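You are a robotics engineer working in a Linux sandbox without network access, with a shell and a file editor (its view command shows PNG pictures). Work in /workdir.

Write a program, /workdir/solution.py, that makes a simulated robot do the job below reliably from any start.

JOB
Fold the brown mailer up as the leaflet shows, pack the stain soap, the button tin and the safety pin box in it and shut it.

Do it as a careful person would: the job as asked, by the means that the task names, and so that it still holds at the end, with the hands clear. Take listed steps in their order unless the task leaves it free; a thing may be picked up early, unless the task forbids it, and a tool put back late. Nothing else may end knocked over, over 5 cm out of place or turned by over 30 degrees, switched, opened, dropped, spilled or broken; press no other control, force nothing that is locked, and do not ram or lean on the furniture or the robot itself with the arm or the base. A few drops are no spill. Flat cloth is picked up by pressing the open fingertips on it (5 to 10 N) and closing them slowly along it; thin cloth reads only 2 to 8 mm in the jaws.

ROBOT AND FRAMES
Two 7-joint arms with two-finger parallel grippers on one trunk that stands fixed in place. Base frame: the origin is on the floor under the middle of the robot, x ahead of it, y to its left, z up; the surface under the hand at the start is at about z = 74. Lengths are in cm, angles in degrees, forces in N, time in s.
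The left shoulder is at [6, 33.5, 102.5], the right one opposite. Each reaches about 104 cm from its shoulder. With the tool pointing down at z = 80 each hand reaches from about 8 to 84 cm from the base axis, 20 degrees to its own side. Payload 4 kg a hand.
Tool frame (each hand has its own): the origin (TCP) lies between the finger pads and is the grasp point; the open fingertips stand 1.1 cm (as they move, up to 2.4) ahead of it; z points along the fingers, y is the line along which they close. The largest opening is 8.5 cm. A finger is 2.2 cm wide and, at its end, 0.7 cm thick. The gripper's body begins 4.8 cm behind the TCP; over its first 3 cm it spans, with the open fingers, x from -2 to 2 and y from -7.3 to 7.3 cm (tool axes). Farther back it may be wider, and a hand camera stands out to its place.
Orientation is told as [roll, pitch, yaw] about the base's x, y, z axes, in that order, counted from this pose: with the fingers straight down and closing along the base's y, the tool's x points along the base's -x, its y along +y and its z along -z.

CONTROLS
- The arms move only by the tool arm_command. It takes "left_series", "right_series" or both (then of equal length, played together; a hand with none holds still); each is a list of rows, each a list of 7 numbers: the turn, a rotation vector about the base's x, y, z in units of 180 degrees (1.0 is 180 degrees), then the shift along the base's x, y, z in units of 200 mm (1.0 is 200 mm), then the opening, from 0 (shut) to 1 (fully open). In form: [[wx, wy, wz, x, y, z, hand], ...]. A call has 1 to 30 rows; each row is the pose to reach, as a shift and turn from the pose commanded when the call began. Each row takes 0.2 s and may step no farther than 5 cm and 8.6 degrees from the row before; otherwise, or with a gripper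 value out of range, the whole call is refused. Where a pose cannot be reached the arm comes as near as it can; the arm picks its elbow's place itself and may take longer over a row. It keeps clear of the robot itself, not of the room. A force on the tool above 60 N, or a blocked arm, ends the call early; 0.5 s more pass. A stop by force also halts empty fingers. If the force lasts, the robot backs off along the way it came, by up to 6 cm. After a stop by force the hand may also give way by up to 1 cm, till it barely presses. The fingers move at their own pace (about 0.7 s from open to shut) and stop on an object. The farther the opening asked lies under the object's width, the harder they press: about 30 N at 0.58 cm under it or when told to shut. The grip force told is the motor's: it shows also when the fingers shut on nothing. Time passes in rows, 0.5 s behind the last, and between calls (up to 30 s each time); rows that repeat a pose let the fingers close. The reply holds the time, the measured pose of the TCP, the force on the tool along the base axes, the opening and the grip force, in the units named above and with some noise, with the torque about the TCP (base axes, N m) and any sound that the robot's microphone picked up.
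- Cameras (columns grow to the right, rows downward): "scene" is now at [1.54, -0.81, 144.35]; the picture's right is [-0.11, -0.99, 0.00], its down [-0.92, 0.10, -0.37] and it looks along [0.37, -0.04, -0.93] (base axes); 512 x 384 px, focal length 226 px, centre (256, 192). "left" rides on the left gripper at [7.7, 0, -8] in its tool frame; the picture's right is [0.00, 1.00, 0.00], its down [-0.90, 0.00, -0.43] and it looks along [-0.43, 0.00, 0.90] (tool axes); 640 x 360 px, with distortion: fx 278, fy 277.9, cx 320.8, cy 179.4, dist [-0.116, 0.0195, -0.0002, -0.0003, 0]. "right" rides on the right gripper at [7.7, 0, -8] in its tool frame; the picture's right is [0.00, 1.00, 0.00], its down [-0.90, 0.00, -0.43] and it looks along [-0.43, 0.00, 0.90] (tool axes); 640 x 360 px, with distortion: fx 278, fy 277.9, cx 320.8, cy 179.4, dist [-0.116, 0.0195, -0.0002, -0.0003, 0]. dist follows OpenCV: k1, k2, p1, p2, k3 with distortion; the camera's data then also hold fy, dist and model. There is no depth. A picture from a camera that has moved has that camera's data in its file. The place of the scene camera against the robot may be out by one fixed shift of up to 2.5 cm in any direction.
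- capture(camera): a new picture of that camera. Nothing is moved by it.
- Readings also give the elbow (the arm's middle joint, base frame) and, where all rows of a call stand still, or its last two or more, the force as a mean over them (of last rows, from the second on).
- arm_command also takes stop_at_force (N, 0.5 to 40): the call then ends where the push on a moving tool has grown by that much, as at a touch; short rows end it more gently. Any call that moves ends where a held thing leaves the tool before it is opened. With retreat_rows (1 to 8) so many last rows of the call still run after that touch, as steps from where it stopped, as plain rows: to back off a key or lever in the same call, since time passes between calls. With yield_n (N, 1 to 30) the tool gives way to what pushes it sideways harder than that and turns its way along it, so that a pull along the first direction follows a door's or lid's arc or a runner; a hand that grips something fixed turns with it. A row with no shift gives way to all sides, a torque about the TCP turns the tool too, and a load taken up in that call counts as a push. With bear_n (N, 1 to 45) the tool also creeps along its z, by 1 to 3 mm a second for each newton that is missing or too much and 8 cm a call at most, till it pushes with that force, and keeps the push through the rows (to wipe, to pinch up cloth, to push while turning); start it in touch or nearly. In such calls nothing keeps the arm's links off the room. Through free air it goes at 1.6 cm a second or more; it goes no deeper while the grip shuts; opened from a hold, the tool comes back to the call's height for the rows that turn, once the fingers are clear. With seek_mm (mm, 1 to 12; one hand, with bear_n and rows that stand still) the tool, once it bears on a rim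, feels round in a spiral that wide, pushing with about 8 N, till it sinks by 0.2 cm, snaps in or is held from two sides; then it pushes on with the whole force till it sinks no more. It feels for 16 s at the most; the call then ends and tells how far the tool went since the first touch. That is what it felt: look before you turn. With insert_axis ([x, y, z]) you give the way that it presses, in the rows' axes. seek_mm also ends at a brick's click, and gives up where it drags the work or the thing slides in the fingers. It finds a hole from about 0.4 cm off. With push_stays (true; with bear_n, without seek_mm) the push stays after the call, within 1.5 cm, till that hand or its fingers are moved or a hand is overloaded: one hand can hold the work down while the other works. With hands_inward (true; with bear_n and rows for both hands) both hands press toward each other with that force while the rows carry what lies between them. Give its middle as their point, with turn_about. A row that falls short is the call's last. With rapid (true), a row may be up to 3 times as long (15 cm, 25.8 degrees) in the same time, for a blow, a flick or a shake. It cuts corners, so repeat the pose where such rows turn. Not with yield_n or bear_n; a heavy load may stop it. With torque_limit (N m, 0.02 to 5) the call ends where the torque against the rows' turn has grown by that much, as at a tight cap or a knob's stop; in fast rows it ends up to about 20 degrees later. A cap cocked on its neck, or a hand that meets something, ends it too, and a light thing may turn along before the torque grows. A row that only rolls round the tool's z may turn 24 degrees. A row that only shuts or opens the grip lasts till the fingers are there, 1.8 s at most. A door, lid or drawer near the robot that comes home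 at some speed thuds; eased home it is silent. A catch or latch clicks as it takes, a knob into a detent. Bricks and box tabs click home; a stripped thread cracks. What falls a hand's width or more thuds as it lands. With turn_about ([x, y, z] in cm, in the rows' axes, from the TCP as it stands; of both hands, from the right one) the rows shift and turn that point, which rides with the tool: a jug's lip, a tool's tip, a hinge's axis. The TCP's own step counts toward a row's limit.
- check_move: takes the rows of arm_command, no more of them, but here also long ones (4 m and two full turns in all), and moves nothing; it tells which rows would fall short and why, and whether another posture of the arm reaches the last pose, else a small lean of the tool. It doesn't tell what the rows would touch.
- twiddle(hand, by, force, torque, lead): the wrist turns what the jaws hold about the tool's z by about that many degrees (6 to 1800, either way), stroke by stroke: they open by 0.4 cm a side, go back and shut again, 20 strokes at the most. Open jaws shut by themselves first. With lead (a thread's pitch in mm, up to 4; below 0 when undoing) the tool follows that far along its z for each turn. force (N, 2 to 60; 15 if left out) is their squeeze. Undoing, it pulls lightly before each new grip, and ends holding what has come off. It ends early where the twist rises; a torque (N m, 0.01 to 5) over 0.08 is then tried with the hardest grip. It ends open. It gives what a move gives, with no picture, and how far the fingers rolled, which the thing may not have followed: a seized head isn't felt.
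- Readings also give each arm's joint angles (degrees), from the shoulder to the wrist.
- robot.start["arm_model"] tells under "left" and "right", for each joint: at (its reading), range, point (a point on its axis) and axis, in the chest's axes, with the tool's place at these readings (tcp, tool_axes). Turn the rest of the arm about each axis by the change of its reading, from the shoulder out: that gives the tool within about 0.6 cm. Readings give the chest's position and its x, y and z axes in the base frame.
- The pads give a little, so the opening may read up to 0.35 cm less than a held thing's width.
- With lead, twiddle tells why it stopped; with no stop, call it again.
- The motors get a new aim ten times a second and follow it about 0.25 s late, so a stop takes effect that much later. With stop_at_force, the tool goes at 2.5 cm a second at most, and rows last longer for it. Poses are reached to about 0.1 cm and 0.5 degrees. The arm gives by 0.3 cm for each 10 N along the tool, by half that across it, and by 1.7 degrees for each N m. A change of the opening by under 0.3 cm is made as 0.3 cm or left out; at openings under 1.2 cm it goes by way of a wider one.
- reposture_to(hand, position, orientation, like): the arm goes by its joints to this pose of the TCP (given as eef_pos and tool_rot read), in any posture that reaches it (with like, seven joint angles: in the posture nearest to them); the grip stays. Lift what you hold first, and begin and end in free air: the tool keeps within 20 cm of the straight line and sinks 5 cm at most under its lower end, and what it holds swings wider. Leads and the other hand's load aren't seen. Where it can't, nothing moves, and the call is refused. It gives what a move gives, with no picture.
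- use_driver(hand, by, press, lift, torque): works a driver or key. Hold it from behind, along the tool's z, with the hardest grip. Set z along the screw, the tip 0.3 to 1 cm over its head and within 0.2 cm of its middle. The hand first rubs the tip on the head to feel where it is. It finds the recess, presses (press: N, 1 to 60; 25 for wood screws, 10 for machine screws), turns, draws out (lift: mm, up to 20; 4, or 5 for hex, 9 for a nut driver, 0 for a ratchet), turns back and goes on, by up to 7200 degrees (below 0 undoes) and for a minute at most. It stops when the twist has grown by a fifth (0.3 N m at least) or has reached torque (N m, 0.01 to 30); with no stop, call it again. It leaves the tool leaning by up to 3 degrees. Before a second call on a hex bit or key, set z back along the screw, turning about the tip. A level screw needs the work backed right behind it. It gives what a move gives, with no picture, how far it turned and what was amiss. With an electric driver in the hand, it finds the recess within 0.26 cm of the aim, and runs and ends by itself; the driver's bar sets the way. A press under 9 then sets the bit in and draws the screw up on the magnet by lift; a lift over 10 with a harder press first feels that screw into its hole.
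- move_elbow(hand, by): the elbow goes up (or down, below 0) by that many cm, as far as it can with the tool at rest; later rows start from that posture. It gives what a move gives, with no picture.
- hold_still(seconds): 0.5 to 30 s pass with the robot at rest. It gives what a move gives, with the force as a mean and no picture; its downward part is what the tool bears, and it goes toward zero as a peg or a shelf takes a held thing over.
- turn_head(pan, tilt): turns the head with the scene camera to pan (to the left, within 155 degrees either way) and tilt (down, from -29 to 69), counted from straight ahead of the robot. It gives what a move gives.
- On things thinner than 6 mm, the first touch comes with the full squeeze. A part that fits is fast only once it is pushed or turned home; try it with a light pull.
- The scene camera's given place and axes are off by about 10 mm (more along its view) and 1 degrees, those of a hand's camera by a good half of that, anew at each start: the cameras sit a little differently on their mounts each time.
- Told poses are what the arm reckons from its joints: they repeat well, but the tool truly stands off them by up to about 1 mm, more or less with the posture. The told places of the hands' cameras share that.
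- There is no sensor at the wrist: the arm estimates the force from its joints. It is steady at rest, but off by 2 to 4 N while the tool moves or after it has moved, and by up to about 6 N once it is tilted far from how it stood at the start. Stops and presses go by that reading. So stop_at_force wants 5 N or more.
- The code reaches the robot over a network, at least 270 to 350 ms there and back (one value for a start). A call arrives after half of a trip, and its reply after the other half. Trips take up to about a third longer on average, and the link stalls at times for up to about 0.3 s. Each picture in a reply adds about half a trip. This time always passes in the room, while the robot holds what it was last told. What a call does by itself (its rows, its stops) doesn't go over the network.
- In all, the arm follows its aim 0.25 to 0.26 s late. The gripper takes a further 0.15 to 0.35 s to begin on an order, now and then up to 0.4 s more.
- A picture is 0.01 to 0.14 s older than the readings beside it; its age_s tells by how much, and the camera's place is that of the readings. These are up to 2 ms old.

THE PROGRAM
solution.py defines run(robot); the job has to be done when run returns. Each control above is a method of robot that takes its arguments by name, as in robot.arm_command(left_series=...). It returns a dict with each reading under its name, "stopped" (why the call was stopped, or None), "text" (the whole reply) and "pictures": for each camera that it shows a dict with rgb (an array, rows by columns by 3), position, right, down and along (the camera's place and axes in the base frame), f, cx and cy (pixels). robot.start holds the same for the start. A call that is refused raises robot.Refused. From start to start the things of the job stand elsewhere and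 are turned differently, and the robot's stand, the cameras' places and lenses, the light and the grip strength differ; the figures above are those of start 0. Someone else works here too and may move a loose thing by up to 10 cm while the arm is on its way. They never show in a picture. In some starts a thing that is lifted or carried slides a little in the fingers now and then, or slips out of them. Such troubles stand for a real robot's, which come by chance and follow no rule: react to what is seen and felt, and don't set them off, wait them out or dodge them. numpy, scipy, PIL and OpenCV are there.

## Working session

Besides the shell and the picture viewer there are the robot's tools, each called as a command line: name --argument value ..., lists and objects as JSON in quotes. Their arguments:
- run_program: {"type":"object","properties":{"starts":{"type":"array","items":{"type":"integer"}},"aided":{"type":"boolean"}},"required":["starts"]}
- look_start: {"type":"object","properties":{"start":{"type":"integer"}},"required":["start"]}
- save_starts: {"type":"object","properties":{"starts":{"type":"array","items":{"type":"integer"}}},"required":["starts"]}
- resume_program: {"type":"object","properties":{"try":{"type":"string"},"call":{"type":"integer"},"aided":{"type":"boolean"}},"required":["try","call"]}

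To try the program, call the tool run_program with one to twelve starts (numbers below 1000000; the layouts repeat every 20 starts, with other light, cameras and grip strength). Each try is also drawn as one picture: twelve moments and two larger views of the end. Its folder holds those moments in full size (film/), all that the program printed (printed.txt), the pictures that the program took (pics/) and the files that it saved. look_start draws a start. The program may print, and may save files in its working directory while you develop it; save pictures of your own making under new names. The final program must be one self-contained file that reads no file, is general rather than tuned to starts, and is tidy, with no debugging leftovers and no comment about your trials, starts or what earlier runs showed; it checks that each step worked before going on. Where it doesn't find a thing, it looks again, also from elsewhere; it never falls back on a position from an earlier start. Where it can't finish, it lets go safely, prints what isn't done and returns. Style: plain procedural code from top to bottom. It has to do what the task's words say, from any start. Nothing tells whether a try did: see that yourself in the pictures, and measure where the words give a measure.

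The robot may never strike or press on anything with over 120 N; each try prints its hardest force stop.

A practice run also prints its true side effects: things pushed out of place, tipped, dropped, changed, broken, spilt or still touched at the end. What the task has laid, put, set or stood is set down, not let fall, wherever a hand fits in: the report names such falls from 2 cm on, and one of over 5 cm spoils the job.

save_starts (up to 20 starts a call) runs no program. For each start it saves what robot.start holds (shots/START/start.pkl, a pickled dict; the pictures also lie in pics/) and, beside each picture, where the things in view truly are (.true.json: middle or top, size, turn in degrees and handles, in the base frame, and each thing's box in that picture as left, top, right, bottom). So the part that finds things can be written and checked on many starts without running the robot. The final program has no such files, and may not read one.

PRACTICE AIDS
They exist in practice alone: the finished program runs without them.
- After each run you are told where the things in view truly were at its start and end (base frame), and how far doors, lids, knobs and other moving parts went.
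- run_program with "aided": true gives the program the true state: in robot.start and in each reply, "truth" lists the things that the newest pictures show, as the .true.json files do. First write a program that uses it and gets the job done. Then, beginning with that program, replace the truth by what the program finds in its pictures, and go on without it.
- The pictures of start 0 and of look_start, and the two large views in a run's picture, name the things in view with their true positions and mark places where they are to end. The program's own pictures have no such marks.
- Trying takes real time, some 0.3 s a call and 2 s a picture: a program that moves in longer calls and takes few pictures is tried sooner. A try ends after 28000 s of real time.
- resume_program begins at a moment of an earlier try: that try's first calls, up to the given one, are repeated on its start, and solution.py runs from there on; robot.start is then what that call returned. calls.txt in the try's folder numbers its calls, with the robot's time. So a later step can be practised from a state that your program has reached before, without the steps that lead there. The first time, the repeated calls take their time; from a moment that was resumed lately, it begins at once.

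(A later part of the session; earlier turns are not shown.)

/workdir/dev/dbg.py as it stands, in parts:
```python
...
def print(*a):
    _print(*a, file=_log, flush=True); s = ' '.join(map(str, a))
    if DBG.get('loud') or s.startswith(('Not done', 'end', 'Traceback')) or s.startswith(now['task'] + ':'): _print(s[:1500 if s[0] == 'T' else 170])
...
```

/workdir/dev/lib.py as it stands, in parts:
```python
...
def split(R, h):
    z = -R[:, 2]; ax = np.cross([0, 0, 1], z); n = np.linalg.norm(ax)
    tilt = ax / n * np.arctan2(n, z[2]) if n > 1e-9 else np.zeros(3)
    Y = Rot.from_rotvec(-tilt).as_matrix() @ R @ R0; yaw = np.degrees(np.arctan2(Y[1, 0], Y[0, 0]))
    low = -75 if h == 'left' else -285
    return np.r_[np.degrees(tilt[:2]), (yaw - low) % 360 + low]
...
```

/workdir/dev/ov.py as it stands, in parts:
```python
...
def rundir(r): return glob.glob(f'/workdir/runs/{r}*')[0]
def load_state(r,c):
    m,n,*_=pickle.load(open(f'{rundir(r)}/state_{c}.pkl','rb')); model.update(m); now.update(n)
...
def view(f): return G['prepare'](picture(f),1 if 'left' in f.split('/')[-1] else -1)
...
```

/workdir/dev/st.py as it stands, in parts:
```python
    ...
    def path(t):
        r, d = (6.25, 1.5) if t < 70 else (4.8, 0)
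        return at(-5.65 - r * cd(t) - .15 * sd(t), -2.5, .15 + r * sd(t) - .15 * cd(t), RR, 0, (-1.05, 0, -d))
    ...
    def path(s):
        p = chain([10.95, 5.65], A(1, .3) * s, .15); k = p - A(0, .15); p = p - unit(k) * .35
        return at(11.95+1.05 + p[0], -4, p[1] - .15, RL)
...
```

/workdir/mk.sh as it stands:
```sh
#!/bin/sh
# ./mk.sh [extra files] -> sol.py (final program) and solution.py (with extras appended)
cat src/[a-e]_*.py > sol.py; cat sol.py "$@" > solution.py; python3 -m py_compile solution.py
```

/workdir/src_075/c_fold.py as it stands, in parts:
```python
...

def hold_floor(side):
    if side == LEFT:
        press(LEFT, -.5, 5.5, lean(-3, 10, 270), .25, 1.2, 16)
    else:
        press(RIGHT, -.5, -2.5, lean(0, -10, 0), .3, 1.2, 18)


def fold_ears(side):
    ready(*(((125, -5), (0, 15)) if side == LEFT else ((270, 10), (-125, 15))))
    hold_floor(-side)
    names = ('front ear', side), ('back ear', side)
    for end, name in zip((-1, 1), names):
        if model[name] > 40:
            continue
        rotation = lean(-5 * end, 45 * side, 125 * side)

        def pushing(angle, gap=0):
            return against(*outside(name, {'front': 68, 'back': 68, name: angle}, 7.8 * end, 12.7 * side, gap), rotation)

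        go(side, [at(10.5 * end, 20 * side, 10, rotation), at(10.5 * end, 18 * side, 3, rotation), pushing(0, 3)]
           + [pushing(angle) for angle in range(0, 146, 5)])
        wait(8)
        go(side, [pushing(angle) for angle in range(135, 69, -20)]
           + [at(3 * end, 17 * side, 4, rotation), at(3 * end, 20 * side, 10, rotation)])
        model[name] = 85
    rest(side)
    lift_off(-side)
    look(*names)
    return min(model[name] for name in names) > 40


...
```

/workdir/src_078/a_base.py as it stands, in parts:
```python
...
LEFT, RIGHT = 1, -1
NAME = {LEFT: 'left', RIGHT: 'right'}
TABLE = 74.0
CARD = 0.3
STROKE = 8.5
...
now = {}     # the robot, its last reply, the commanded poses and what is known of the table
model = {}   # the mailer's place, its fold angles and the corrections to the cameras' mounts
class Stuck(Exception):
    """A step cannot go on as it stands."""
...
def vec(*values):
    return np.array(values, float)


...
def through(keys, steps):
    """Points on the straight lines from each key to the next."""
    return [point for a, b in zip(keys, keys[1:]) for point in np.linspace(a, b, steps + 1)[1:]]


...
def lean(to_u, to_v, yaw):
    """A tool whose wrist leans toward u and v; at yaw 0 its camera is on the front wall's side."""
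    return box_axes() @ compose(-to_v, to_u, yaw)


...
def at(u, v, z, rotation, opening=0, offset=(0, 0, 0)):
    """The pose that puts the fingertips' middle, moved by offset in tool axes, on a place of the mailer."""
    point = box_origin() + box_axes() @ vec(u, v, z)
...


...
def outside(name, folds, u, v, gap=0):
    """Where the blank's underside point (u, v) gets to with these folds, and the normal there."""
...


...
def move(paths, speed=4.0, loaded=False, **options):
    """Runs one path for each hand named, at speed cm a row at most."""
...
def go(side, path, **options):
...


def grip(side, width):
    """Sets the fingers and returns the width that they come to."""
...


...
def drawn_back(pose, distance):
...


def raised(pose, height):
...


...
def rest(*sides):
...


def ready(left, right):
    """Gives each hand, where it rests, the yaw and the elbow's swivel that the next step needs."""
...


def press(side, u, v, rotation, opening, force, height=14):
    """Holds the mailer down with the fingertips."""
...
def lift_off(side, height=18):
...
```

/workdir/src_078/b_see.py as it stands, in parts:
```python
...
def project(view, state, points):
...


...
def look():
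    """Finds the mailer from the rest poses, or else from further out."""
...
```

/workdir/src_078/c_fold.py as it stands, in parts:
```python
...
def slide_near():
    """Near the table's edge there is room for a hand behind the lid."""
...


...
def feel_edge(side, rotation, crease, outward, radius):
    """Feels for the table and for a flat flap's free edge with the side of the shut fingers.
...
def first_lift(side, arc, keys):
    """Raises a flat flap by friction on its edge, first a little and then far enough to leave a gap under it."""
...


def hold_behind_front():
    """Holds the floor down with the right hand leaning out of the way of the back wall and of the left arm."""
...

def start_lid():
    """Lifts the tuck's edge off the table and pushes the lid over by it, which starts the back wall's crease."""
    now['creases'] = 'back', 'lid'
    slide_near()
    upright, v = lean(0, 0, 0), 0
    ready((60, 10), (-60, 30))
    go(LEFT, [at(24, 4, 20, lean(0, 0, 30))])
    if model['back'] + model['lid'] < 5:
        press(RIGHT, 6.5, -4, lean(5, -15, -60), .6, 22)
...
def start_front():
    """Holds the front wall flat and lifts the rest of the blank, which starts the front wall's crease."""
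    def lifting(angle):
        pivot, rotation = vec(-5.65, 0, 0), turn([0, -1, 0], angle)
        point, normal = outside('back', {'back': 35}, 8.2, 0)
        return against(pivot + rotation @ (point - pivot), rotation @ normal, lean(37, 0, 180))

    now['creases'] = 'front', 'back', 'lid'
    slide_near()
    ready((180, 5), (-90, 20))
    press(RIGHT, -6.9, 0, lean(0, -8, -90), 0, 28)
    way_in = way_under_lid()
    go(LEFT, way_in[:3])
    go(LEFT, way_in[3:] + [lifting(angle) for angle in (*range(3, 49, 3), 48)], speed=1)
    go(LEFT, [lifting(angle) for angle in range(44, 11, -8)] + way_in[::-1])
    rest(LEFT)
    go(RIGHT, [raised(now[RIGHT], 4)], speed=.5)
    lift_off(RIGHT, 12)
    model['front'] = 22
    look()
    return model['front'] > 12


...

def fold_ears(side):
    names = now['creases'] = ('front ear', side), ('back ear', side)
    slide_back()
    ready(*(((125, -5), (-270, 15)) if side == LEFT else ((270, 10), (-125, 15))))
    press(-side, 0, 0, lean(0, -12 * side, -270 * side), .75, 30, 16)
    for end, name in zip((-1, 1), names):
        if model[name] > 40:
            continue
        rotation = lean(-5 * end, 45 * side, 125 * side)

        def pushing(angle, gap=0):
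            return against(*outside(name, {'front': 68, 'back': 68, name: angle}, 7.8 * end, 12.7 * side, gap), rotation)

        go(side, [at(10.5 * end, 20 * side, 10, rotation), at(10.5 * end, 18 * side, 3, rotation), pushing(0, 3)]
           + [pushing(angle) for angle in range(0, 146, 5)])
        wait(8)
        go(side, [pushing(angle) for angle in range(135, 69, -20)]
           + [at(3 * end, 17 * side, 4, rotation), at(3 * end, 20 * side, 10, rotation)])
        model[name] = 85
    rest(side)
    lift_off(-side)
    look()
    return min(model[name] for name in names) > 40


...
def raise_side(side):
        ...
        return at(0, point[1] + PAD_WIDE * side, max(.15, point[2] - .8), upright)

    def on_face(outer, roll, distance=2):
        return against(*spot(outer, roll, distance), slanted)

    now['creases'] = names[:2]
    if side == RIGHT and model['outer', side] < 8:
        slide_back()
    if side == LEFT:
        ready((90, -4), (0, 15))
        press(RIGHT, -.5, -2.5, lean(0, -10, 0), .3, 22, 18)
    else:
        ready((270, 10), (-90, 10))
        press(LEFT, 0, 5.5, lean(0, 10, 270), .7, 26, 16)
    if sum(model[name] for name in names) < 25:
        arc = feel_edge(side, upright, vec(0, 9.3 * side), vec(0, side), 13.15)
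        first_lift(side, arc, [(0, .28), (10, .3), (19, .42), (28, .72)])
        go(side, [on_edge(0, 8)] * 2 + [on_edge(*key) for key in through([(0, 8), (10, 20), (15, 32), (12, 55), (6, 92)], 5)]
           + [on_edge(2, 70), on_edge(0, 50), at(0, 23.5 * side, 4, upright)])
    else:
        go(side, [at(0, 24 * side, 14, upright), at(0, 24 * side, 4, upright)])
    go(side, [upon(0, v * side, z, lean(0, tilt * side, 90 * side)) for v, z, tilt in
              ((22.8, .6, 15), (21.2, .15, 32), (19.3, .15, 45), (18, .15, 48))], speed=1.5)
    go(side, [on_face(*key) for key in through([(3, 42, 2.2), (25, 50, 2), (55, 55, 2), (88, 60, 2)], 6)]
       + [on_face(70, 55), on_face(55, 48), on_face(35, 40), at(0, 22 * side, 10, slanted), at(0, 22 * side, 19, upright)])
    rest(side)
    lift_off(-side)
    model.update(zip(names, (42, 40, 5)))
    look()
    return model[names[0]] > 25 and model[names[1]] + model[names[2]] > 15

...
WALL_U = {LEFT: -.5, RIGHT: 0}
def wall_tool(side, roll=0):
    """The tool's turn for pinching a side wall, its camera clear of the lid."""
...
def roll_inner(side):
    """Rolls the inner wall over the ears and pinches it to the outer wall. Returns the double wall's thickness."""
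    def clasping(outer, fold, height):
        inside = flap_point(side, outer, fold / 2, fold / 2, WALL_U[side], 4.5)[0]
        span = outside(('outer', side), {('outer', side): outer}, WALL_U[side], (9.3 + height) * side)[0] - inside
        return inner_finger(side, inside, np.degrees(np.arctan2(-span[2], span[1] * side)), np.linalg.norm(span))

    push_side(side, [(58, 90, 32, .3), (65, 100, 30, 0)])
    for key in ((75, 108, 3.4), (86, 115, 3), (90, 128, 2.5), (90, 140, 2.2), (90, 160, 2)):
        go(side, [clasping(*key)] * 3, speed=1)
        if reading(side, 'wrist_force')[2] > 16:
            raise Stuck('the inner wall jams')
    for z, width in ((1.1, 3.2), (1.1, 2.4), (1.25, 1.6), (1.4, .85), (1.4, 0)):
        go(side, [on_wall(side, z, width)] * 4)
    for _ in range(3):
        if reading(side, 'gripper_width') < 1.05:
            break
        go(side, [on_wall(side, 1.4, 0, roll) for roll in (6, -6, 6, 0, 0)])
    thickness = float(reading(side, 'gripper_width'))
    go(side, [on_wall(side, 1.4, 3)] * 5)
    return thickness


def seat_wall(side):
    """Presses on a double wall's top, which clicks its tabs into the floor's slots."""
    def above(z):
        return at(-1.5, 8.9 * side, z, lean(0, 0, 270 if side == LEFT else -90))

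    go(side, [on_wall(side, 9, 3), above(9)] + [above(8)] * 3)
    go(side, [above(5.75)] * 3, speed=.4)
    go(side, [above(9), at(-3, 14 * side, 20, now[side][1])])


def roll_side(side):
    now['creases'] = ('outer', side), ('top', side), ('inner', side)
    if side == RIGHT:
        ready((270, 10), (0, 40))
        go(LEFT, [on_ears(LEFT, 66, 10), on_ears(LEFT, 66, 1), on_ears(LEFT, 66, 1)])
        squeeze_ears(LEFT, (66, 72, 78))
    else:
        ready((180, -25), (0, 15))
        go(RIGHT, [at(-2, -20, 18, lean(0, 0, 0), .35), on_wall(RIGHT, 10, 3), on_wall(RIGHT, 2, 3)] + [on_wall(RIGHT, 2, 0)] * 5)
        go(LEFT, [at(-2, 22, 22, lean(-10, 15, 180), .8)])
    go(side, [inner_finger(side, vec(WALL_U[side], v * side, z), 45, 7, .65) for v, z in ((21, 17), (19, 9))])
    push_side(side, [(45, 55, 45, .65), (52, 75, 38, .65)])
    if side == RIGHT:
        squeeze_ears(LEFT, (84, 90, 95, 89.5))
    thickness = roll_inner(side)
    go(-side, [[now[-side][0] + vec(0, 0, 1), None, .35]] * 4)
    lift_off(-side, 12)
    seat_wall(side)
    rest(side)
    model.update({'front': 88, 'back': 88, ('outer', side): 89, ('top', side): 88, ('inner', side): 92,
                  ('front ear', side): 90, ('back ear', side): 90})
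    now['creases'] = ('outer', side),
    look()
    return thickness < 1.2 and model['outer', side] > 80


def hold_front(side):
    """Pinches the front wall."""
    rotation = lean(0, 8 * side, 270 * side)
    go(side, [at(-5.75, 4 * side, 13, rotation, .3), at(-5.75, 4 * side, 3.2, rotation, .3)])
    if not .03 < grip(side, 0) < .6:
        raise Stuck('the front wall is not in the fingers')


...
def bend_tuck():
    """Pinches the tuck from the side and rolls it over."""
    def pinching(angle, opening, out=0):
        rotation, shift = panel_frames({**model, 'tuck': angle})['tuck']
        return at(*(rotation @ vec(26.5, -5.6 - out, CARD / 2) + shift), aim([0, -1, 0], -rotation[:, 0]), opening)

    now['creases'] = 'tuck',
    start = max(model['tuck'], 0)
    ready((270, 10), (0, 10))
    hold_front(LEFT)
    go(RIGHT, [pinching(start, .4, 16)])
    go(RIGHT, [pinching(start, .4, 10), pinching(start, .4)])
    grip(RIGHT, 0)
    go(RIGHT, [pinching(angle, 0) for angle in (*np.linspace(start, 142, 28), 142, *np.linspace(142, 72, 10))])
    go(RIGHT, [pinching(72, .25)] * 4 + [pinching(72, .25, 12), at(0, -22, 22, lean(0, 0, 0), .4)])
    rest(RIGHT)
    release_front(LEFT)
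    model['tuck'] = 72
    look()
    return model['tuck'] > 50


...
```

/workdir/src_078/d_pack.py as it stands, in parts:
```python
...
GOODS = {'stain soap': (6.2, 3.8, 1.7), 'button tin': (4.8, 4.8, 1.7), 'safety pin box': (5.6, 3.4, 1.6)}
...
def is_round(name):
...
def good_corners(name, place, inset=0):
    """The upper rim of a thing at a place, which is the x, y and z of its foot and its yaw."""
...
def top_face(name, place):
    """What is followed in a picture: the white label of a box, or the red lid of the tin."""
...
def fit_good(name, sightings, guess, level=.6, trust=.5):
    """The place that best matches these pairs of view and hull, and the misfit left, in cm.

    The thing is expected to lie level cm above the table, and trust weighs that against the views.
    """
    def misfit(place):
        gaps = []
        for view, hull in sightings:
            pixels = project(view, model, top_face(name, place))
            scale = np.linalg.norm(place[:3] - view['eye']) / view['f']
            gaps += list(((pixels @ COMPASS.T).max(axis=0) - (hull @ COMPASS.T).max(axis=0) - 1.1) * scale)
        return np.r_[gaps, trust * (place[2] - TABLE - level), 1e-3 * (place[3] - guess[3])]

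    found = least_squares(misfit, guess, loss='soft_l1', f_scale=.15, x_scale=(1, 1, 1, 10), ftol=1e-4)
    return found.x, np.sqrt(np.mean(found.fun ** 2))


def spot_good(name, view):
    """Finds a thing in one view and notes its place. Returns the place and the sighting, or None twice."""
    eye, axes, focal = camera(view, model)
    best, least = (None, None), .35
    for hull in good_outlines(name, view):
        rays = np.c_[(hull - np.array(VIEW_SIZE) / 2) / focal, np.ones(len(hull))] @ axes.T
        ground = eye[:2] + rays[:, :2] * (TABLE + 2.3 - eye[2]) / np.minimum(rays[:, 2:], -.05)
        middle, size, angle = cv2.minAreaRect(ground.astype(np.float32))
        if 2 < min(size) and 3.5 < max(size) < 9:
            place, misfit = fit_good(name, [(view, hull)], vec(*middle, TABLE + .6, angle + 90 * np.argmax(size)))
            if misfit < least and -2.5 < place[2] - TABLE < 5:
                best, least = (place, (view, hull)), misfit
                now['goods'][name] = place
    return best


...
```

```bash
cd /workdir && python3 - <<'EOF'
from dev.ed import *
fn(C,'start_lid','''
def pinch(side, what):
    if not .03 < grip(side, 0) < .6:
        raise Stuck(f'the {what} is not in the fingers')


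def start_lid():
    """Lifts the tuck's edge off the table, pinches it and pulls the back wall up by it, which starts that crease."""
    def clasping(back, lid, width, gap=0):
        edge = outside('tuck', {'back': back, 'lid': lid}, 28.6, 0)[0] + vec(gap, 0, 0)
        rotation = lean(np.interp(back + lid, [9, 65, 110], [14, 25, -20]), 0, 90)
        return at(*edge, rotation, width / STROKE, vec(0, -max(width, CARD) / 2, -2.2))

    now['creases'] = 'back', 'lid'
    slide_near()
    ready((60, 10), (-60, 30))
    go(LEFT, [at(24, 4, 24, lean(0, 0, 30))])
    if model['back'] + model['lid'] < 5:
        press(RIGHT, 6.5, -4, lean(5, -15, -60), .6, 22)
        arc = feel_edge(LEFT, lean(0, 0, 0), vec(11.95, -4), vec(1, 0), 16.65)
        first_lift(LEFT, arc, [(0, .3), (10, .33), (19, .36), (29, .4)])
        move({side: [raised(now[side], 10)] for side in NAME})
        model.update(back=0, lid=9)
    hold_behind_front()
    first = max(model['back'], 0), model['lid'], STROKE
    steep = first[0], max(65 - first[0], first[1]), 3.5
    go(LEFT, [raised(clasping(*first, 1.2), 6)] * 2)
    go(LEFT, [clasping(*first, 1.2)] + [clasping(*key) for key in through([first, steep], 24)], speed=1.5)
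    go(LEFT, [clasping(*steep[:2], width) for width in (2.5, 1.5, 0)])
    pinch(LEFT, 'tuck')
    go(LEFT, [clasping(*key, 0) for key in through([steep[:2], (70, 40), (36, 36)], 15)])
    grip(LEFT, 3)
    go(LEFT, [drawn_back(now[LEFT], 7)])
    rest(LEFT)
    lift_off(RIGHT, 12)
    model.update(back=34, lid=32)
    look()
    return model['back'] > 15 and model['back'] + model['lid'] > 40
''')
sub(C,"press(RIGHT, -6.9, 0, lean(0, -8, -90), 0, 28)","press(RIGHT, -6.9, 0, lean(-10, -8, -90), 0, 28)")
sub(C,"(*range(3, 49, 3), 48)], speed=1)\n    go(LEFT, [lifting(angle) for angle in range(44, 11, -8)]","(*range(3, 55, 3), 54)], speed=1)\n    go(LEFT, [lifting(angle) for angle in range(50, 9, -8)]")
sub(C,'''def fold_ears(side):''','''def hold_floor(side):
    press(side, 0, 0, lean(0, 12 * side, 270 * side), .75, 30, 16)


def fold_ears(side):''')
sub(C,"    press(-side, 0, 0, lean(0, -12 * side, -270 * side), .75, 30, 16)\n","    hold_floor(-side)\n")
sub(C,'''    if side == LEFT:
        ready((90, -4), (0, 15))
        press(RIGHT, -.5, -2.5, lean(0, -10, 0), .3, 22, 18)
    else:
        ready((270, 10), (-90, 10))
        press(LEFT, 0, 5.5, lean(0, 10, 270), .7, 26, 16)
''','''    ready(*(((90, -4), (-270, 15)) if side == LEFT else ((270, 10), (-90, 10))))
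    hold_floor(-side)
''')
sub(C,"((22.8, .6, 15), (21.2, .15, 32), (19.3, .15, 45), (18, .15, 48))","((22.8, .6, 15), (21.2, .15, 32), (19.2, .15, 48))")
fn(C,'on_wall','''
def on_wall(side, z, width, roll=0, gap=0):
    """The fingers on either side of a side wall, the outer one gap short of where the upright wall belongs."""
    return at(WALL_U[side], (9.45 + gap - max(width, .9) / 2) * side, z, wall_tool(side, roll), width / STROKE)
''')
sub(C,"    go(side, [on_wall(side, 1.4, 3)] * 5)\n","    go(side, [on_wall(side, 1.4, 3.5, gap=.5)] * 5)\n")
sub(C,"go(side, [on_wall(side, 9, 3), above(9)]","go(side, [on_wall(side, 9, 3.5, gap=.5), above(9)]")
sub(C,'''        go(RIGHT, [at(-2, -20, 18, lean(0, 0, 0), .35), on_wall(RIGHT, 10, 3), on_wall(RIGHT, 2, 3)] + [on_wall(RIGHT, 2, 0)] * 5)
''','''        go(RIGHT, [at(-2, -20, 18, lean(0, 0, 0), .45)] + [on_wall(RIGHT, 9, 3.8, gap=1.3)] * 3)
        go(RIGHT, [on_wall(RIGHT, 2, 3.8, gap=1.3)], speed=1)
        go(RIGHT, [on_wall(RIGHT, 2, 0)] * 5)
''')
sub(C,'''    if not .03 < grip(side, 0) < .6:
        raise Stuck('the front wall is not in the fingers')
''','''    pinch(side, 'front wall')
''')
sub(C,'''    grip(RIGHT, 0)
    go(RIGHT, [pinching(angle, 0) for angle in (*np.linspace(start, 142, 28), 142, *np.linspace(142, 72, 10))])
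''','''    pinch(RIGHT, 'tuck')
    go(RIGHT, [pinching(angle, 0) for angle in np.linspace(start, 142, 28)])
    pinch(RIGHT, 'tuck')
    go(RIGHT, [pinching(angle, 0) for angle in np.linspace(142, 72, 10)])
''')
sub(C,'''    model['tuck'] = 72
    look()
    return model['tuck'] > 50
''','''    model['tuck'], now['creases'] = 78, ()
    look()
    return True
''')
EOF
./mk.sh; cat dev/mock_more.py; cat dev/gt.py; cat dev/gv.py
```

```text
_P={n:np.array([*T[n]['centre'][:2],74.9,T[n]['yaw']]) for n in G['GOODS']}
def _spot(name,view): now['goods'][name]=_P[name].copy(); return _P[name].copy(),None
_put=G['set_down']
def _p():
    t=G['fingertip'](-1); _put(); n=now['task'][12:]; _P[n]=np.r_[G['box_origin']()+G['box_axes']()@[t[0],t[1],.3],model['yaw']+(90 if t[0]<-8 else 0)]
_nudge=G['nudge']
def _n(c,side):
    _nudge(c,side); n=now['task'][12:]; _P[n][:3]+=G['box_axes']()@[0,side*(7.2-(c[:,1]*side).max()),0]
_go=G['go']
def _g(side,path,**k):
    if 'stop_at_force' in k: path=[G['drawn_back'](path[-1],1 if k['stop_at_force']>8 else .5)]
    _go(side,path,**k)
_bg,_wp=G['best_grasp'],G['way_to_porch']
def _b(name,p):
    import time; t=time.process_time(); x=_bg(name,p); r.note('grasp',x[0]+.5,f'{x[1]:.0f} w{x[2]} cpu{time.process_time()-t:.1f}'); return x
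def _w(name,lane):
    import time; t=time.process_time(); x=_wp(name,lane); t=time.process_time()-t
    tr=np.array(G['through']([p[0] for p in x],8)); r.note('way',G['path_room'](x)+.6,f'cpu{t:.1f}'); r.note('over',G['goods_room'](name,tr).min()-1); return x
G.update(spot_good=_spot,fit_good=lambda n,s,p,*a:(p,0),carry=lambda w,p,**k:_g(-1,p,**k),set_down=_p,nudge=_n,go=_g,best_grasp=_b,way_to_porch=_w)

_press=G['press']
def _pr(*a):
    r.pressing=True; _press(*a); r.pressing=False
G['press']=_pr
import sys; sys.path.insert(0,'/workdir')
from dev.ov import *
np.set_printoptions(precision=2,suppress=True,linewidth=200)
def size(v,h,z):
    eye,axes,f=G['camera'](v,model); r=np.c_[(h-[400,225])/f,np.ones(len(h))]@axes.T; g=eye[:2]+r[:,:2]*(z-eye[2])/r[:,2:]
    return sorted(np.round(cv2.minAreaRect(g.astype(np.float32))[1],2))
import collections; R=collections.defaultdict(list)
for n in range(20):
    now.clear(); now['goods']={}; model.update({('mount',s,k):0 for s in(1,-1) for k in range(7)})
    for side,h in((-1,'right'),(1,'left')):
        v=view(f'/workdir/shots/{n}/pics/000_{h}.png'); T={t['name']:t for t in json.load(open(f'/workdir/shots/{n}/pics/000_{h}.true.json'))['things']}
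        for name in G['GOODS']:
            p,s=G['spot_good'](name,v); t=T.get(name); full=t and 'box' in t and t['box'][0]>3 and t['box'][1]>3 and t['box'][2]<637 and t['box'][3]<357
            if p is None:
                if full: print(n,h,name,'MISSED',t['box'])
            elif not t: print(n,h,name,'FALSE',p)
            else:
                e=p[:3]-[*t['centre'][:2],74.9]; R[name].append([*e,(p[3]-t['yaw']+90)%180-90,G['fit_good'](name,[s],p)[1],*size(v,s[1],t['foot_top_z'][1])])
                if np.linalg.norm(e[:2])>3: print(n,h,name,'off',np.array(R[name][-1]),full)
for k,a in R.items(): print(k,len(a),np.median(a,0),np.std(a,0))
load_state('073',533)
for n,p,z in(('stain soap',564,76.6),('stain soap',567,76.6),('stain soap',569,76.6),('stain soap',585,76),('stain soap',591,76),('safety pin box',599,76.5),('safety pin box',567,76.5),('button tin',604,76.6)):
    v=view(f'runs/073_start2/pics/{p}_right.png'); s=G['spot_good'](n,v)[1]; print(n,p,s and size(v,s[1],z))
"""python3 dev/gv.py run state name:pic ... : crops with mask/hull/fit"""
import sys; sys.path.insert(0,'/workdir')
from dev.ov import *
N={'s':'stain soap','t':'button tin','p':'safety pin box'}
load_state(sys.argv[1],sys.argv[2]); ims=[]
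for a in sys.argv[3:]:
    n,p=a.split(':'); n=N[n]; v=view(glob.glob(f'{rundir(sys.argv[1])}/pics/{p}_right.png')[0])
    pl,s=G['spot_good'](n,v); H=G['good_outlines'](n,v); h=s[1] if s else (H[0] if H else np.array([[300,150],[500,300.]]))
    c=((h.min(0)+h.max(0))/2).astype(int); r=int(max((h.max(0)-h.min(0)).max()*.7,30)); k=300/(2*r)
    im=cv2.getRectSubPix(np.clip(v['rgb'][...,::-1]*1.2,0,255).astype(np.uint8),(2*r+1,2*r+1),tuple(map(float,c))); im=cv2.resize(im,(300,300),interpolation=cv2.INTER_CUBIC); k=300/(2*r+1)
    f=lambda P:np.round(((P-c)*k+149.5)).astype(np.int32)
    for h in H: cv2.polylines(im,[f(h)],True,(0,255,255),1)
    if s: cv2.polylines(im,[cv2.convexHull(f(G['project'](v,model,G['top_face'](n,pl))))],True,(255,0,255),1); print(a,pl.round(2),round(G['fit_good'](n,[s],pl)[1],2))
    else: print(a,'none')
    ims.append(im)
while len(ims)%4 and len(ims)>4: ims.append(ims[0]*0)
cv2.imwrite('v/m.png',np.vstack([np.hstack(ims[i:i+4]) for i in range(0,len(ims),4)]))
```

```bash
cd /workdir && for s in 32 34 24 20 31; do echo == $s; sed -n '/packing the stain/,$p' runs/078_start$s/log.txt | grep -v '^    [0-9]' | cut -c1-190; done
```

```text
== 32
packing the stain soap @500 t=1122
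   [507] stain soap: [ 47.5  -19.74  74.38  65.23] mis 0.04 err [-0.3  -0.64 -0.52] 0 tilt 0
   [525] stain soap: [ 43.61   7.03  73.72 180.36] mis 0.09 err [ 0.31 -0.17 -0.58] 0 tilt 0 box [ 0.74 -2.92 -0.28]
   [531] stain soap: [43.73  4.11 73.76  0.92] mis 0.10 err [ 0.33 -0.29 -0.54] -0 tilt 0 box [ 0.78 -5.85 -0.24]
packing the button tin @532 t=1190
packing the button tin: the mailer is not to be seen
  [559] 42.8 10.0 0.8 err 0.05 0.10 -0.2 sh0.91  | T70 lbe88 rt86
   [562] button tin: [30.42  9.93 75.88 96.58] mis 0.16 err [ 0.22 -1.97  1.88] 4 tilt 0
   [581] button tin: [43.94 11.93 73.99 22.43] mis 0.09 err [ 0.14 -0.07 -0.31] -65 tilt 0 box [ 1.14  1.95 -0.01]
   [587] button tin: [43.91 15.08 74.33 81.48] mis 0.07 err [ 0.01 -0.12  0.03] -3 tilt 0 box [1.13 5.08 0.33]
packing the safety pin box @588 t=1297
   [611] safety pin box: [43.62  9.36 74.11  0.65] mis 0.06 err [ 0.12 -0.14 -0.19] -0 tilt 0 box [ 0.78 -0.63  0.11]
shutting the lid @612 t=1344
  [636] 42.8 10.3 0.4 err 0.07 0.43 -0.6 sh0.98 L=91(84) | L84 T90 lbe86 lo93 lt83 lw90 rbe87 ro86 rt82 rw90
end @636 t=1416
== 34
packing the stain soap @449 t=1077
   [475] stain soap: [44.82  8.17 73.87  1.65] mis 0.09 err [ 0.32 -0.23 -0.43] -0 tilt 0 box [ 1.67 -2.78 -0.13]
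   [481] stain soap: [45.15  5.05 73.81  5.78] mis 0.09 err [ 0.35 -0.25 -0.49] -0 tilt 0 box [ 1.89 -5.81 -0.19]
packing the button tin @482 t=1158
   [486] button tin: [62.36 -7.32 75.6  71.69] mis 0.12 err [-0.74 -0.32  0.7 ] -33 tilt 0
   [505] button tin: [43.76 12.87 74.6   3.57] mis 0.03 err [-0.14 -0.13  0.3 ] 88 tilt 0 box [0.72 1.99 0.6 ]
   [511] button tin: [43.57 15.75 74.84 92.93] mis 0.05 err [-0.33 -0.25  0.54] -4 tilt 0 box [0.6  4.95 0.84]
packing the safety pin box @512 t=1214
   [518] safety pin box: [ 46.75 -13.63  77.23 100.52] mis 0.26 err [ 0.55 -2.13  2.33] 1 tilt 0
   [522] safety pin box: [ 46.8  -13.71  77.31 100.92] mis 0.27 err [ 0.6  -2.21  2.41] 1 tilt 0
   [526] safety pin box: [ 46.79 -13.71  77.37 100.83] mis 0.28 err [ 0.59 -2.21  2.47] 1 tilt 0
   [530] safety pin box: [ 46.83 -13.76  77.36 100.57] mis 0.27 err [ 0.63 -2.26  2.46] 1 tilt 0
packing the safety pin box: the safety pin box does not stay in one place
  [539] 43.1 10.9 1.7 err 0.10 -0.25 0.7 sh0.91 lw=90(76) | lbe82 lt84 lw76 rbe88 rt83
   [542] safety pin box: none [46.2, -11.5, 75.7]
   [544] safety pin box: [ 46.66 -12.06  74.68 101.51] mis 0.09 err [ 0.46 -0.56 -0.22] 2 tilt 0
   [547] safety pin box: [ 46.86 -13.77  77.35 100.96] mis 0.28 err [ 0.66 -2.27  2.45] 1 tilt 0
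   [551] safety pin box: [ 46.79 -13.73  77.34 101.03] mis 0.28 err [ 0.59 -2.23  2.44] 1 tilt 0
   [555] safety pin box: [ 46.75 -13.65  77.29 100.48] mis 0.27 err [ 0.55 -2.15  2.39] 0 tilt 0
   [557] safety pin box: [ 46.56 -12.98  76.35  99.28] mis 0.20 err [ 0.36 -1.48  1.45] -1 tilt 0
   [564] stopped in row 6 (right hand): the held thing left the tool; the commanded pose is now the measured one 
packing the safety pin box: stopped in row 6 (right hand): the held thing left the tool; the commanded pose is now the measured one
  [571] 43.1 10.8 1.6 err 0.08 -0.26 0.6 sh0.91 lw=90(74) | T73 lw74 rw89
   [594] safety pin box: [44.07 10.28 74.02  1.82] mis 0.07 err [ 0.27 -0.12 -0.28] 1 tilt 0 box [ 0.97 -0.58  0.02]
shutting the lid @595 t=1384
  [618] 43.1 10.8 1.6 err 0.09 -0.17 0.6 sh0.95 L=90(84) | L84 T90 lw90 rt81
end @618 t=1458
== 24
packing the stain soap @450 t=1072
   [474] stain soap: [40.48  6.72 73.85  0.1 ] mis 0.09 err [ 0.18  0.02 -0.45] 0 tilt 0 box [ 0.9  -2.49 -0.15]
   [480] stain soap: [ 40.6    3.42  73.56 179.6 ] mis 0.11 err [ 0.3  -0.08 -0.74] 1 tilt 0 box [ 1.   -5.79 -0.44]
packing the button tin @481 t=1140
   [504] button tin: [40.3  11.59 74.54 96.66] mis 0.03 err [-0.2   0.09  0.24] -30 tilt 0 box [0.74 2.33 0.54]
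   [510] button tin: [40.47 14.48 74.69 59.67] mis 0.04 err [-0.23  0.08  0.39] -60 tilt 0 box [0.93 5.25 0.69]
packing the safety pin box @511 t=1193
   [539] safety pin box: [40.64  8.9  73.84  0.45] mis 0.08 err [ 0.24  0.1  -0.46] -1 tilt 0 box [ 1.07 -0.33 -0.16]
shutting the lid @540 t=1248
  [563] 39.6 9.7 0.1 err 0.03 0.26 0.1 sh0.98 L=91(84) rw=89 | L84 T90 lbe82 lo89 lt82 lw90 rbe87 ro88 rt81 rw90
end @563 t=1321
== 20
packing the stain soap @455 t=1042
   [479] stain soap: [40.86  6.49 73.81  0.56] mis 0.08 err [ 0.26 -0.01 -0.49] 1 tilt 0 box [ 1.17 -2.51 -0.19]
   [485] stain soap: [41.25  3.26 73.53  4.58] mis 0.12 err [ 0.45 -0.04 -0.77] -0 tilt 0 box [ 1.55 -5.72 -0.47]
packing the button tin @486 t=1106
   [509] button tin: [40.59 11.47 74.37 96.49] mis 0.05 err [-0.11  0.17  0.07] 71 tilt 0 box [0.9  2.53 0.37]
   [515] button tin: [40.7  14.3  74.51 49.35] mis 0.05 err [-0.1   0.1   0.21] 21 tilt 0 box [1.   5.32 0.51]
packing the safety pin box @516 t=1162
   [520] safety pin box: [ 44.16 -18.2   77.35  93.4 ] mis 0.29 err [-1.44  0.2   2.45] 2 tilt 0
   [539] safety pin box: [40.73  8.68 74.18 -0.29] mis 0.06 err [ 0.03  0.08 -0.12] -0 tilt 0 box [ 1.05 -0.27  0.18]
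shutting the lid @540 t=1205
  [564] 39.8 9.0 -0.3 err 0.16 -0.28 -0.3 sh0.97 rw=89 | B92 L75 T90 lbe82 lo86 lt85 lw90 rt84 rw90
  [584] 39.7 8.8 -0.4 err 0.12 -0.45 -0.4 sh0.98  |
  [603] 39.7 8.8 -0.5 err 0.10 -0.47 -0.5 sh0.97  |
  [622] 39.7 8.8 -0.7 err 0.16 -0.41 0.3 sh0.98  |
Not done, from shutting the lid on: it failed four times
end @624 t=1431
== 31
packing the stain soap @460 t=1066
   [486] stain soap: [ 43.79   6.4   73.76 178.35] mis 0.09 err [ 0.29 -0.   -0.54] -1 tilt 0 box [ 1.   -2.58 -0.24]
   [492] stain soap: [ 44.31   3.11  72.63 178.45] mis 0.24 err [ 0.91 -0.19 -1.67] 0 tilt 0 box [ 1.57 -5.81 -1.37]
packing the button tin @493 t=1142
   [515] button tin: [43.77 11.23 74.3  51.89] mis 0.05 err [-0.03  0.13  0.  ] -50 tilt 0 box [0.87 2.28 0.3 ]
   [521] button tin: [43.87 14.13 74.65 -0.22] mis 0.04 err [-0.13  0.03  0.35] 85 tilt 0 box [0.93 5.3  0.65]
packing the safety pin box @522 t=1191
   [526] safety pin box: [ 58.24 -11.61  77.67 102.47] mis 0.31 err [-2.16 -0.61  2.77] -1 tilt 0
   [529] safety pin box: [ 60.5  -12.8   77.55 103.47] mis 0.30 err [ 0.1  -1.8   2.65] 0 tilt 0
   [551] safety pin box: [ 43.66   8.53  73.94 177.82] mis 0.08 err [ 0.26  0.03 -0.36] -0 tilt 0 box [ 0.83 -0.5  -0.06]
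shutting the lid @552 t=1255
  [575] 42.4 8.9 -2.5 err 0.18 -0.30 -0.5 sh0.97 rw=89 | L77 T90 lbe82 lo87 lt83 lw90 ro95 rt82 rw90
  [595] 41.1 8.5 -5.5 err 0.23 -0.43 -0.5 sh0.97  | B93
  [615] 40.1 8.3 -7.4 err 0.11 -0.43 -0.4 sh0.97  | B91
  [635] 38.9 8.0 -10.9 err 0.11 -0.40 0.1 sh0.97  | lo89 ro97
Not done, from shutting the lid on: it failed four times
end @637 t=1484
```

```bash
cd /workdir && cat dev/ov.py; ls runs/078_start34/pics | grep right.png | tail -22 | tr '\n' ' '; echo; ls runs/078_start32/pics | grep png | tail -28 | tr '\n' ' '
```

```text
"""python3 dev/ov.py run state_call pic1 pic2.. : overlay a saved model on pictures"""
import sys,glob,json,pickle,numpy as np,cv2
G={}; exec(open('/workdir/sol.py').read(),G); now,model=G['now'],G['model']
def rundir(r): return glob.glob(f'/workdir/runs/{r}*')[0]
def load_state(r,c):
    m,n,*_=pickle.load(open(f'{rundir(r)}/state_{c}.pkl','rb')); model.update(m); now.update(n)
def picture(f):
    j=json.load(open(f[:-4]+'.json')); j['rgb']=cv2.imread(f)[...,::-1].copy(); return j
def view(f): return G['prepare'](picture(f),1 if 'left' in f.split('/')[-1] else -1)
def draw(v,state,lines=True):
    im=np.clip(v['rgb'][...,::-1],0,255).astype(np.uint8).copy()
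    if lines:
        for p in G['project'](v,state,G['outline_points'](state)[0]): cv2.circle(im,tuple(np.round(p*8).astype(int)),6,(255,0,0),-1,cv2.LINE_AA,3)
    return im
def crop(v,im,state,size=(480,360),pad=30):
    p=G['project'](v,state,G['outline_points'](state)[0]); lo=np.maximum(p.min(0)-pad,0).astype(int); hi=np.minimum(p.max(0)+pad,(800,450)).astype(int)
    a=im[lo[1]:hi[1],lo[0]:hi[0]][::-1,::-1]; s=min(size[0]/a.shape[1],size[1]/a.shape[0]); a=cv2.resize(a,None,fx=s,fy=s,interpolation=cv2.INTER_CUBIC)
    o=np.zeros((size[1],size[0],3),np.uint8); o[:a.shape[0],:a.shape[1]]=a[:size[1],:size[0]]; return o
if __name__=='__main__':
    load_state(sys.argv[1],sys.argv[2]); ims=[]
    for a in sys.argv[3:]:
        for f in sorted(glob.glob(f'{rundir(sys.argv[1])}/pics/{a}*.png')):
            v=view(f); ims.append(crop(v,draw(v,model),model,(640,420)))
    cv2.imwrite('/workdir/v/m.png',np.hstack(ims))
549_right.png 551_right.png 553_right.png 555_right.png 557_right.png 559_right.png 567_right.png 570_right.png 572_right.png 575_right.png 577_right.png 579_right.png 581_right.png 583_right.png 585_right.png 600_right.png 604_right.png 606_right.png 608_right.png 616_right.png 622_right.png 648_right.png 
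551_left.png 556_right.png 557_left.png 563_right.png 565_right.png 567_right.png 574_left.png 575_right.png 585_left.png 586_right.png 589_right.png 592_right.png 594_right.png 601_left.png 602_right.png 608_right.png 609_left.png 614_right.png 615_left.png 620_right.png 622_right.png 624_right.png 632_left.png 633_right.png 639_right.png 640_left.png 665_left.png 666_right.png 
```

```bash
cd /workdir && python3 dev/gv.py 078_start34 512 p:549 p:551 p:553 p:555 p:572 p:575 p:585 p:608 && cp v/m.png v/a.png && python3 dev/ov.py 078_start32 532 574_left 575_right
```

```text
p:549 [ 46.8  -13.71  77.31 100.92] 0.27
p:551 [ 46.32 -11.54  74.66 100.47] 0.03
p:553 [ 46.79 -13.71  77.37 100.83] 0.28
p:555 [ 46.33 -11.55  74.68 100.53] 0.03
p:572 [ 46.66 -12.06  74.68 101.51] 0.09
p:575 [ 46.86 -13.77  77.35 100.96] 0.28
p:585 [ 46.56 -12.98  76.35  99.28] 0.2
p:608 [ 43.06  -9.    74.72 153.48] 0.02
```

View /workdir/v/a.png

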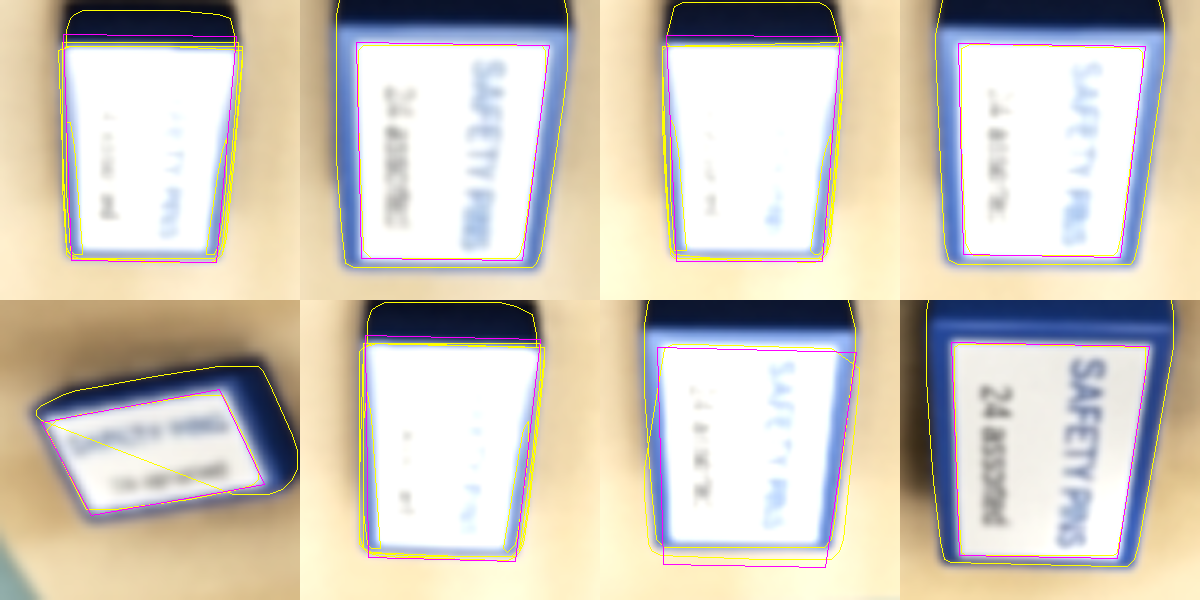

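View /workdir/v/m.png

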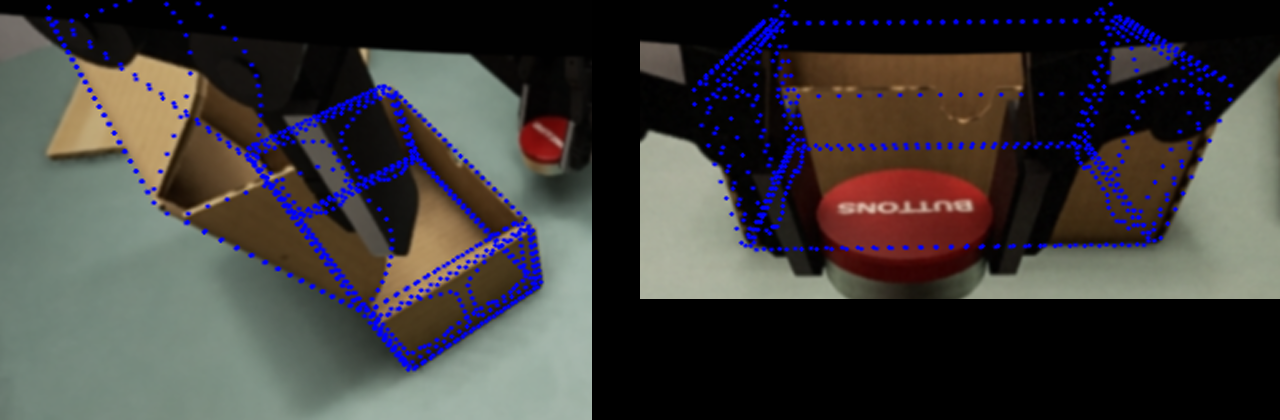

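```bash
cd /workdir && cat > dev/gt2.py <<'EOF'
import sys; sys.path.insert(0,'/workdir')
from dev.ov import *
import collections,re,os
np.set_printoptions(precision=2,suppress=True,linewidth=200)
L=pickle.load(open('/workdir/dev/lay.pkl','rb'))
R=collections.defaultdict(list)
for run in sys.argv[1:]:
    d=rundir(run); n=int(re.search(r'start(\d+)',d)[1])%20; T=L[n]['T']
    st=sorted(int(f.split('_')[-1][:-4]) for f in glob.glob(d+'/state_*.pkl'))
    st=[s for s in st if 'packing the stain' in pickle.load(open(f'{d}/state_{s}.pkl','rb'))[3]]
    if not st: continue
    load_state(run,st[0])
    for f in sorted(glob.glob(d+'/pics/*_right.png')):
        k=int(os.path.basename(f).split('_')[0])
        if k<st[0]+25: continue
        v=view(f)
        for name in G['GOODS']:
            p,s=G['spot_good'](name,v)
            if p is None or G['is_inside'](p): continue
            t=T[name]; e=p[:3]-[*t['centre'][:2],74.9]; dist=np.linalg.norm(v['eye']-p[:3])
            if np.linalg.norm(e[:2])<4:
                m=G['fit_good'](name,[s],p)[1]
                R[name,dist<22].append([*e,0 if 'tin' in name else (p[3]-t['yaw']+90)%180-90,m])
                if np.linalg.norm(e[:2])>1.1: print(run,k,name,f'd{dist:.0f}',e,round(m,2),s[2:])
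for k,a in sorted(R.items()): print(k,len(a),np.median(a,0),np.sqrt(np.mean(np.square(a),0)))
EOF
export OMP_NUM_THREADS=1; python3 dev/gt2.py 078_start20 078_start24 078_start31 078_start32 078_start34 | tail -40
```

```text
078_start20 506 safety pin box d39 [-0.85  0.99  1.04] 0.18 ()
078_start20 530 safety pin box d44 [ 0.94 -0.99 -0.24] 0.12 ()
078_start20 549 safety pin box d36 [-1.44  0.2   2.45] 0.29 ()
078_start24 495 button tin d35 [-0.83  0.94  0.05] 0.17 ()
078_start31 491 safety pin box d42 [-2.04 -0.51  2.6 ] 0.3 ()
078_start31 523 safety pin box d42 [-2.38 -1.1   1.81] 0.32 ()
078_start31 554 safety pin box d42 [-2.16 -0.61  2.77] 0.31 ()
078_start31 557 safety pin box d24 [ 0.1  -1.8   2.65] 0.3 ()
078_start32 544 button tin d46 [-2.17  1.67  0.31] 0.22 ()
078_start32 544 safety pin box d31 [-0.73  0.94  0.5 ] 0.14 ()
078_start34 482 safety pin box d23 [ 1.88 -1.58  2.22] 0.26 ()
078_start34 537 safety pin box d34 [-0.8   0.93  1.63] 0.26 ()
078_start34 545 safety pin box d21 [ 0.55 -2.13  2.33] 0.26 ()
078_start34 549 safety pin box d21 [ 0.6  -2.21  2.41] 0.27 ()
078_start34 553 safety pin box d21 [ 0.59 -2.21  2.47] 0.28 ()
078_start34 557 safety pin box d21 [ 0.63 -2.26  2.46] 0.27 ()
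078_start34 575 safety pin box d21 [ 0.66 -2.27  2.45] 0.28 ()
078_start34 579 safety pin box d21 [ 0.59 -2.23  2.44] 0.28 ()
078_start34 583 safety pin box d21 [ 0.55 -2.15  2.39] 0.27 ()
078_start34 585 safety pin box d18 [ 0.36 -1.48  1.45] 0.2 ()
078_start34 606 safety pin box d27 [-3.1   2.5  -0.32] 0.03 ()
('button tin', np.False_) 33 [-0.1   0.09  0.09  0.    0.07] [0.51 0.46 0.29 0.   0.1 ]
('button tin', np.True_) 10 [ 0.01  0.07 -0.05  0.    0.05] [0.07 0.22 0.08 0.   0.06]
('safety pin box', np.False_) 50 [ 0.11 -0.15 -0.16  0.62  0.1 ] [0.87 0.68 1.15 8.35 0.17]
('safety pin box', np.True_) 23 [ 0.13 -0.43 -0.15  0.54  0.04] [0.4  1.28 1.39 0.88 0.16]
('stain soap', np.False_) 14 [ 0.14  0.02 -0.54 -0.02  0.06] [0.28 0.27 0.57 0.71 0.06]
('stain soap', np.True_) 5 [-0.03 -0.21 -0.26  0.13  0.02] [0.14 0.36 0.27 0.49 0.02]
```

```bash
cd /workdir && python3 - <<'EOF'
from dev.ed import *
fn(D,'top_face','''
def faces(name):
    """What a patch in a picture may show, as the insets and depths of its rims: a lid, a label, a top or a whole box."""
    if is_round(name):
        return [[(0, 0), (0, .5)]]
    return [[(.32, 0)], [(0, 0)], [(0, 0), (0, GOODS[name][2])]]
''')
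sub(D,'''        for view, hull in sightings:
            pixels = project(view, model, top_face(name, place))
''','''        for view, hull, face in sightings:
            pixels = project(view, model, np.vstack([good_corners(name, place, inset) - (0, 0, depth) for inset, depth in face]))
''')
sub(D,"these pairs of view and hull","these sightings (view, hull, face)")
sub(D,'''            place, misfit = fit_good(name, [(view, hull)], vec(*middle, TABLE + .6, angle + 90 * np.argmax(size)))
            if misfit < least and -2.5 < place[2] - TABLE < 5:
                best, least = (place, (view, hull)), misfit
                now['goods'][name] = place
''','''            for face in faces(name):
                place, misfit = fit_good(name, [(view, hull, face)], vec(*middle, TABLE + .6, angle + 90 * np.argmax(size)))
                if misfit < least and -2.5 < place[2] - TABLE < 5:
                    best, least = (place, (view, hull, face)), misfit
                    now['goods'][name] = place
''')
EOF
./mk.sh; export OMP_NUM_THREADS=1; time python3 dev/gt2.py 078_start20 078_start24 078_start31 078_start32 078_start34 | tail -40
```

```text
078_start20 506 safety pin box d39 [-0.85  0.99  1.04] 0.18 ([(0.32, 0)],)
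078_start20 530 safety pin box d44 [ 0.94 -0.99 -0.24] 0.12 ([(0.32, 0)],)
078_start24 495 button tin d37 [ 0.82 -0.84 -0.4 ] 0.06 ([(0, 0), (0, 0.5)],)
078_start24 516 safety pin box d35 [-1.59  0.91  0.28] 0.22 ([(0, 0)],)
078_start31 491 safety pin box d47 [ 1.06  0.55 -0.87] 0.12 ([(0, 0)],)
078_start31 506 button tin d37 [ 0.97 -1.15 -0.38] 0.07 ([(0, 0), (0, 0.5)],)
078_start31 554 safety pin box d47 [ 1.01  0.49 -0.76] 0.1 ([(0, 0)],)
078_start32 533 button tin d27 [ 0.03 -1.31 -0.96] 0.09 ([(0, 0), (0, 0.5)],)
078_start32 535 button tin d20 [ 0.13 -1.17 -0.49] 0.07 ([(0, 0), (0, 0.5)],)
078_start32 544 safety pin box d35 [ 1.98 -1.9  -0.67] 0.14 ([(0, 0)],)
078_start32 550 button tin d50 [ 0.97 -1.58 -0.86] 0.14 ([(0, 0), (0, 0.5)],)
078_start32 556 button tin d51 [ 1.5  -2.04 -1.22] 0.13 ([(0, 0), (0, 0.5)],)
078_start34 494 safety pin box d35 [ 1.15 -0.74 -0.14] 0.29 ([(0, 0), (0, 1.6)],)
078_start34 500 safety pin box d38 [ 0.86 -1.12 -0.79] 0.07 ([(0, 0), (0, 1.6)],)
078_start34 506 safety pin box d38 [ 0.92 -1.14 -0.86] 0.08 ([(0, 0), (0, 1.6)],)
078_start34 537 safety pin box d38 [ 0.89 -1.11 -0.81] 0.08 ([(0, 0), (0, 1.6)],)
078_start34 606 safety pin box d27 [-3.1   2.5  -0.32] 0.03 ([(0.32, 0)],)
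('button tin', np.False_) 33 [ 0.26 -0.09 -0.35  0.    0.06] [0.47 0.65 0.48 0.   0.07]
('button tin', np.True_) 10 [ 0.23 -0.28 -0.33  0.    0.06] [0.44 0.51 0.35 0.   0.06]
('safety pin box', np.False_) 63 [ 0.14 -0.11 -0.25  0.27  0.07] [ 0.67  0.61  0.47 10.85  0.11]
('safety pin box', np.True_) 16 [ 0.12 -0.06 -0.22  0.5   0.03] [0.22 0.27 0.28 0.85 0.04]
('stain soap', np.False_) 14 [ 0.03  0.05 -0.54  0.13  0.06] [0.27 0.25 0.52 0.71 0.06]
('stain soap', np.True_) 5 [-0.03 -0.21 -0.26  0.13  0.02] [0.14 0.36 0.27 0.49 0.02]
real	0m40.198s
user	0m40.089s
sys	0m0.901s
```

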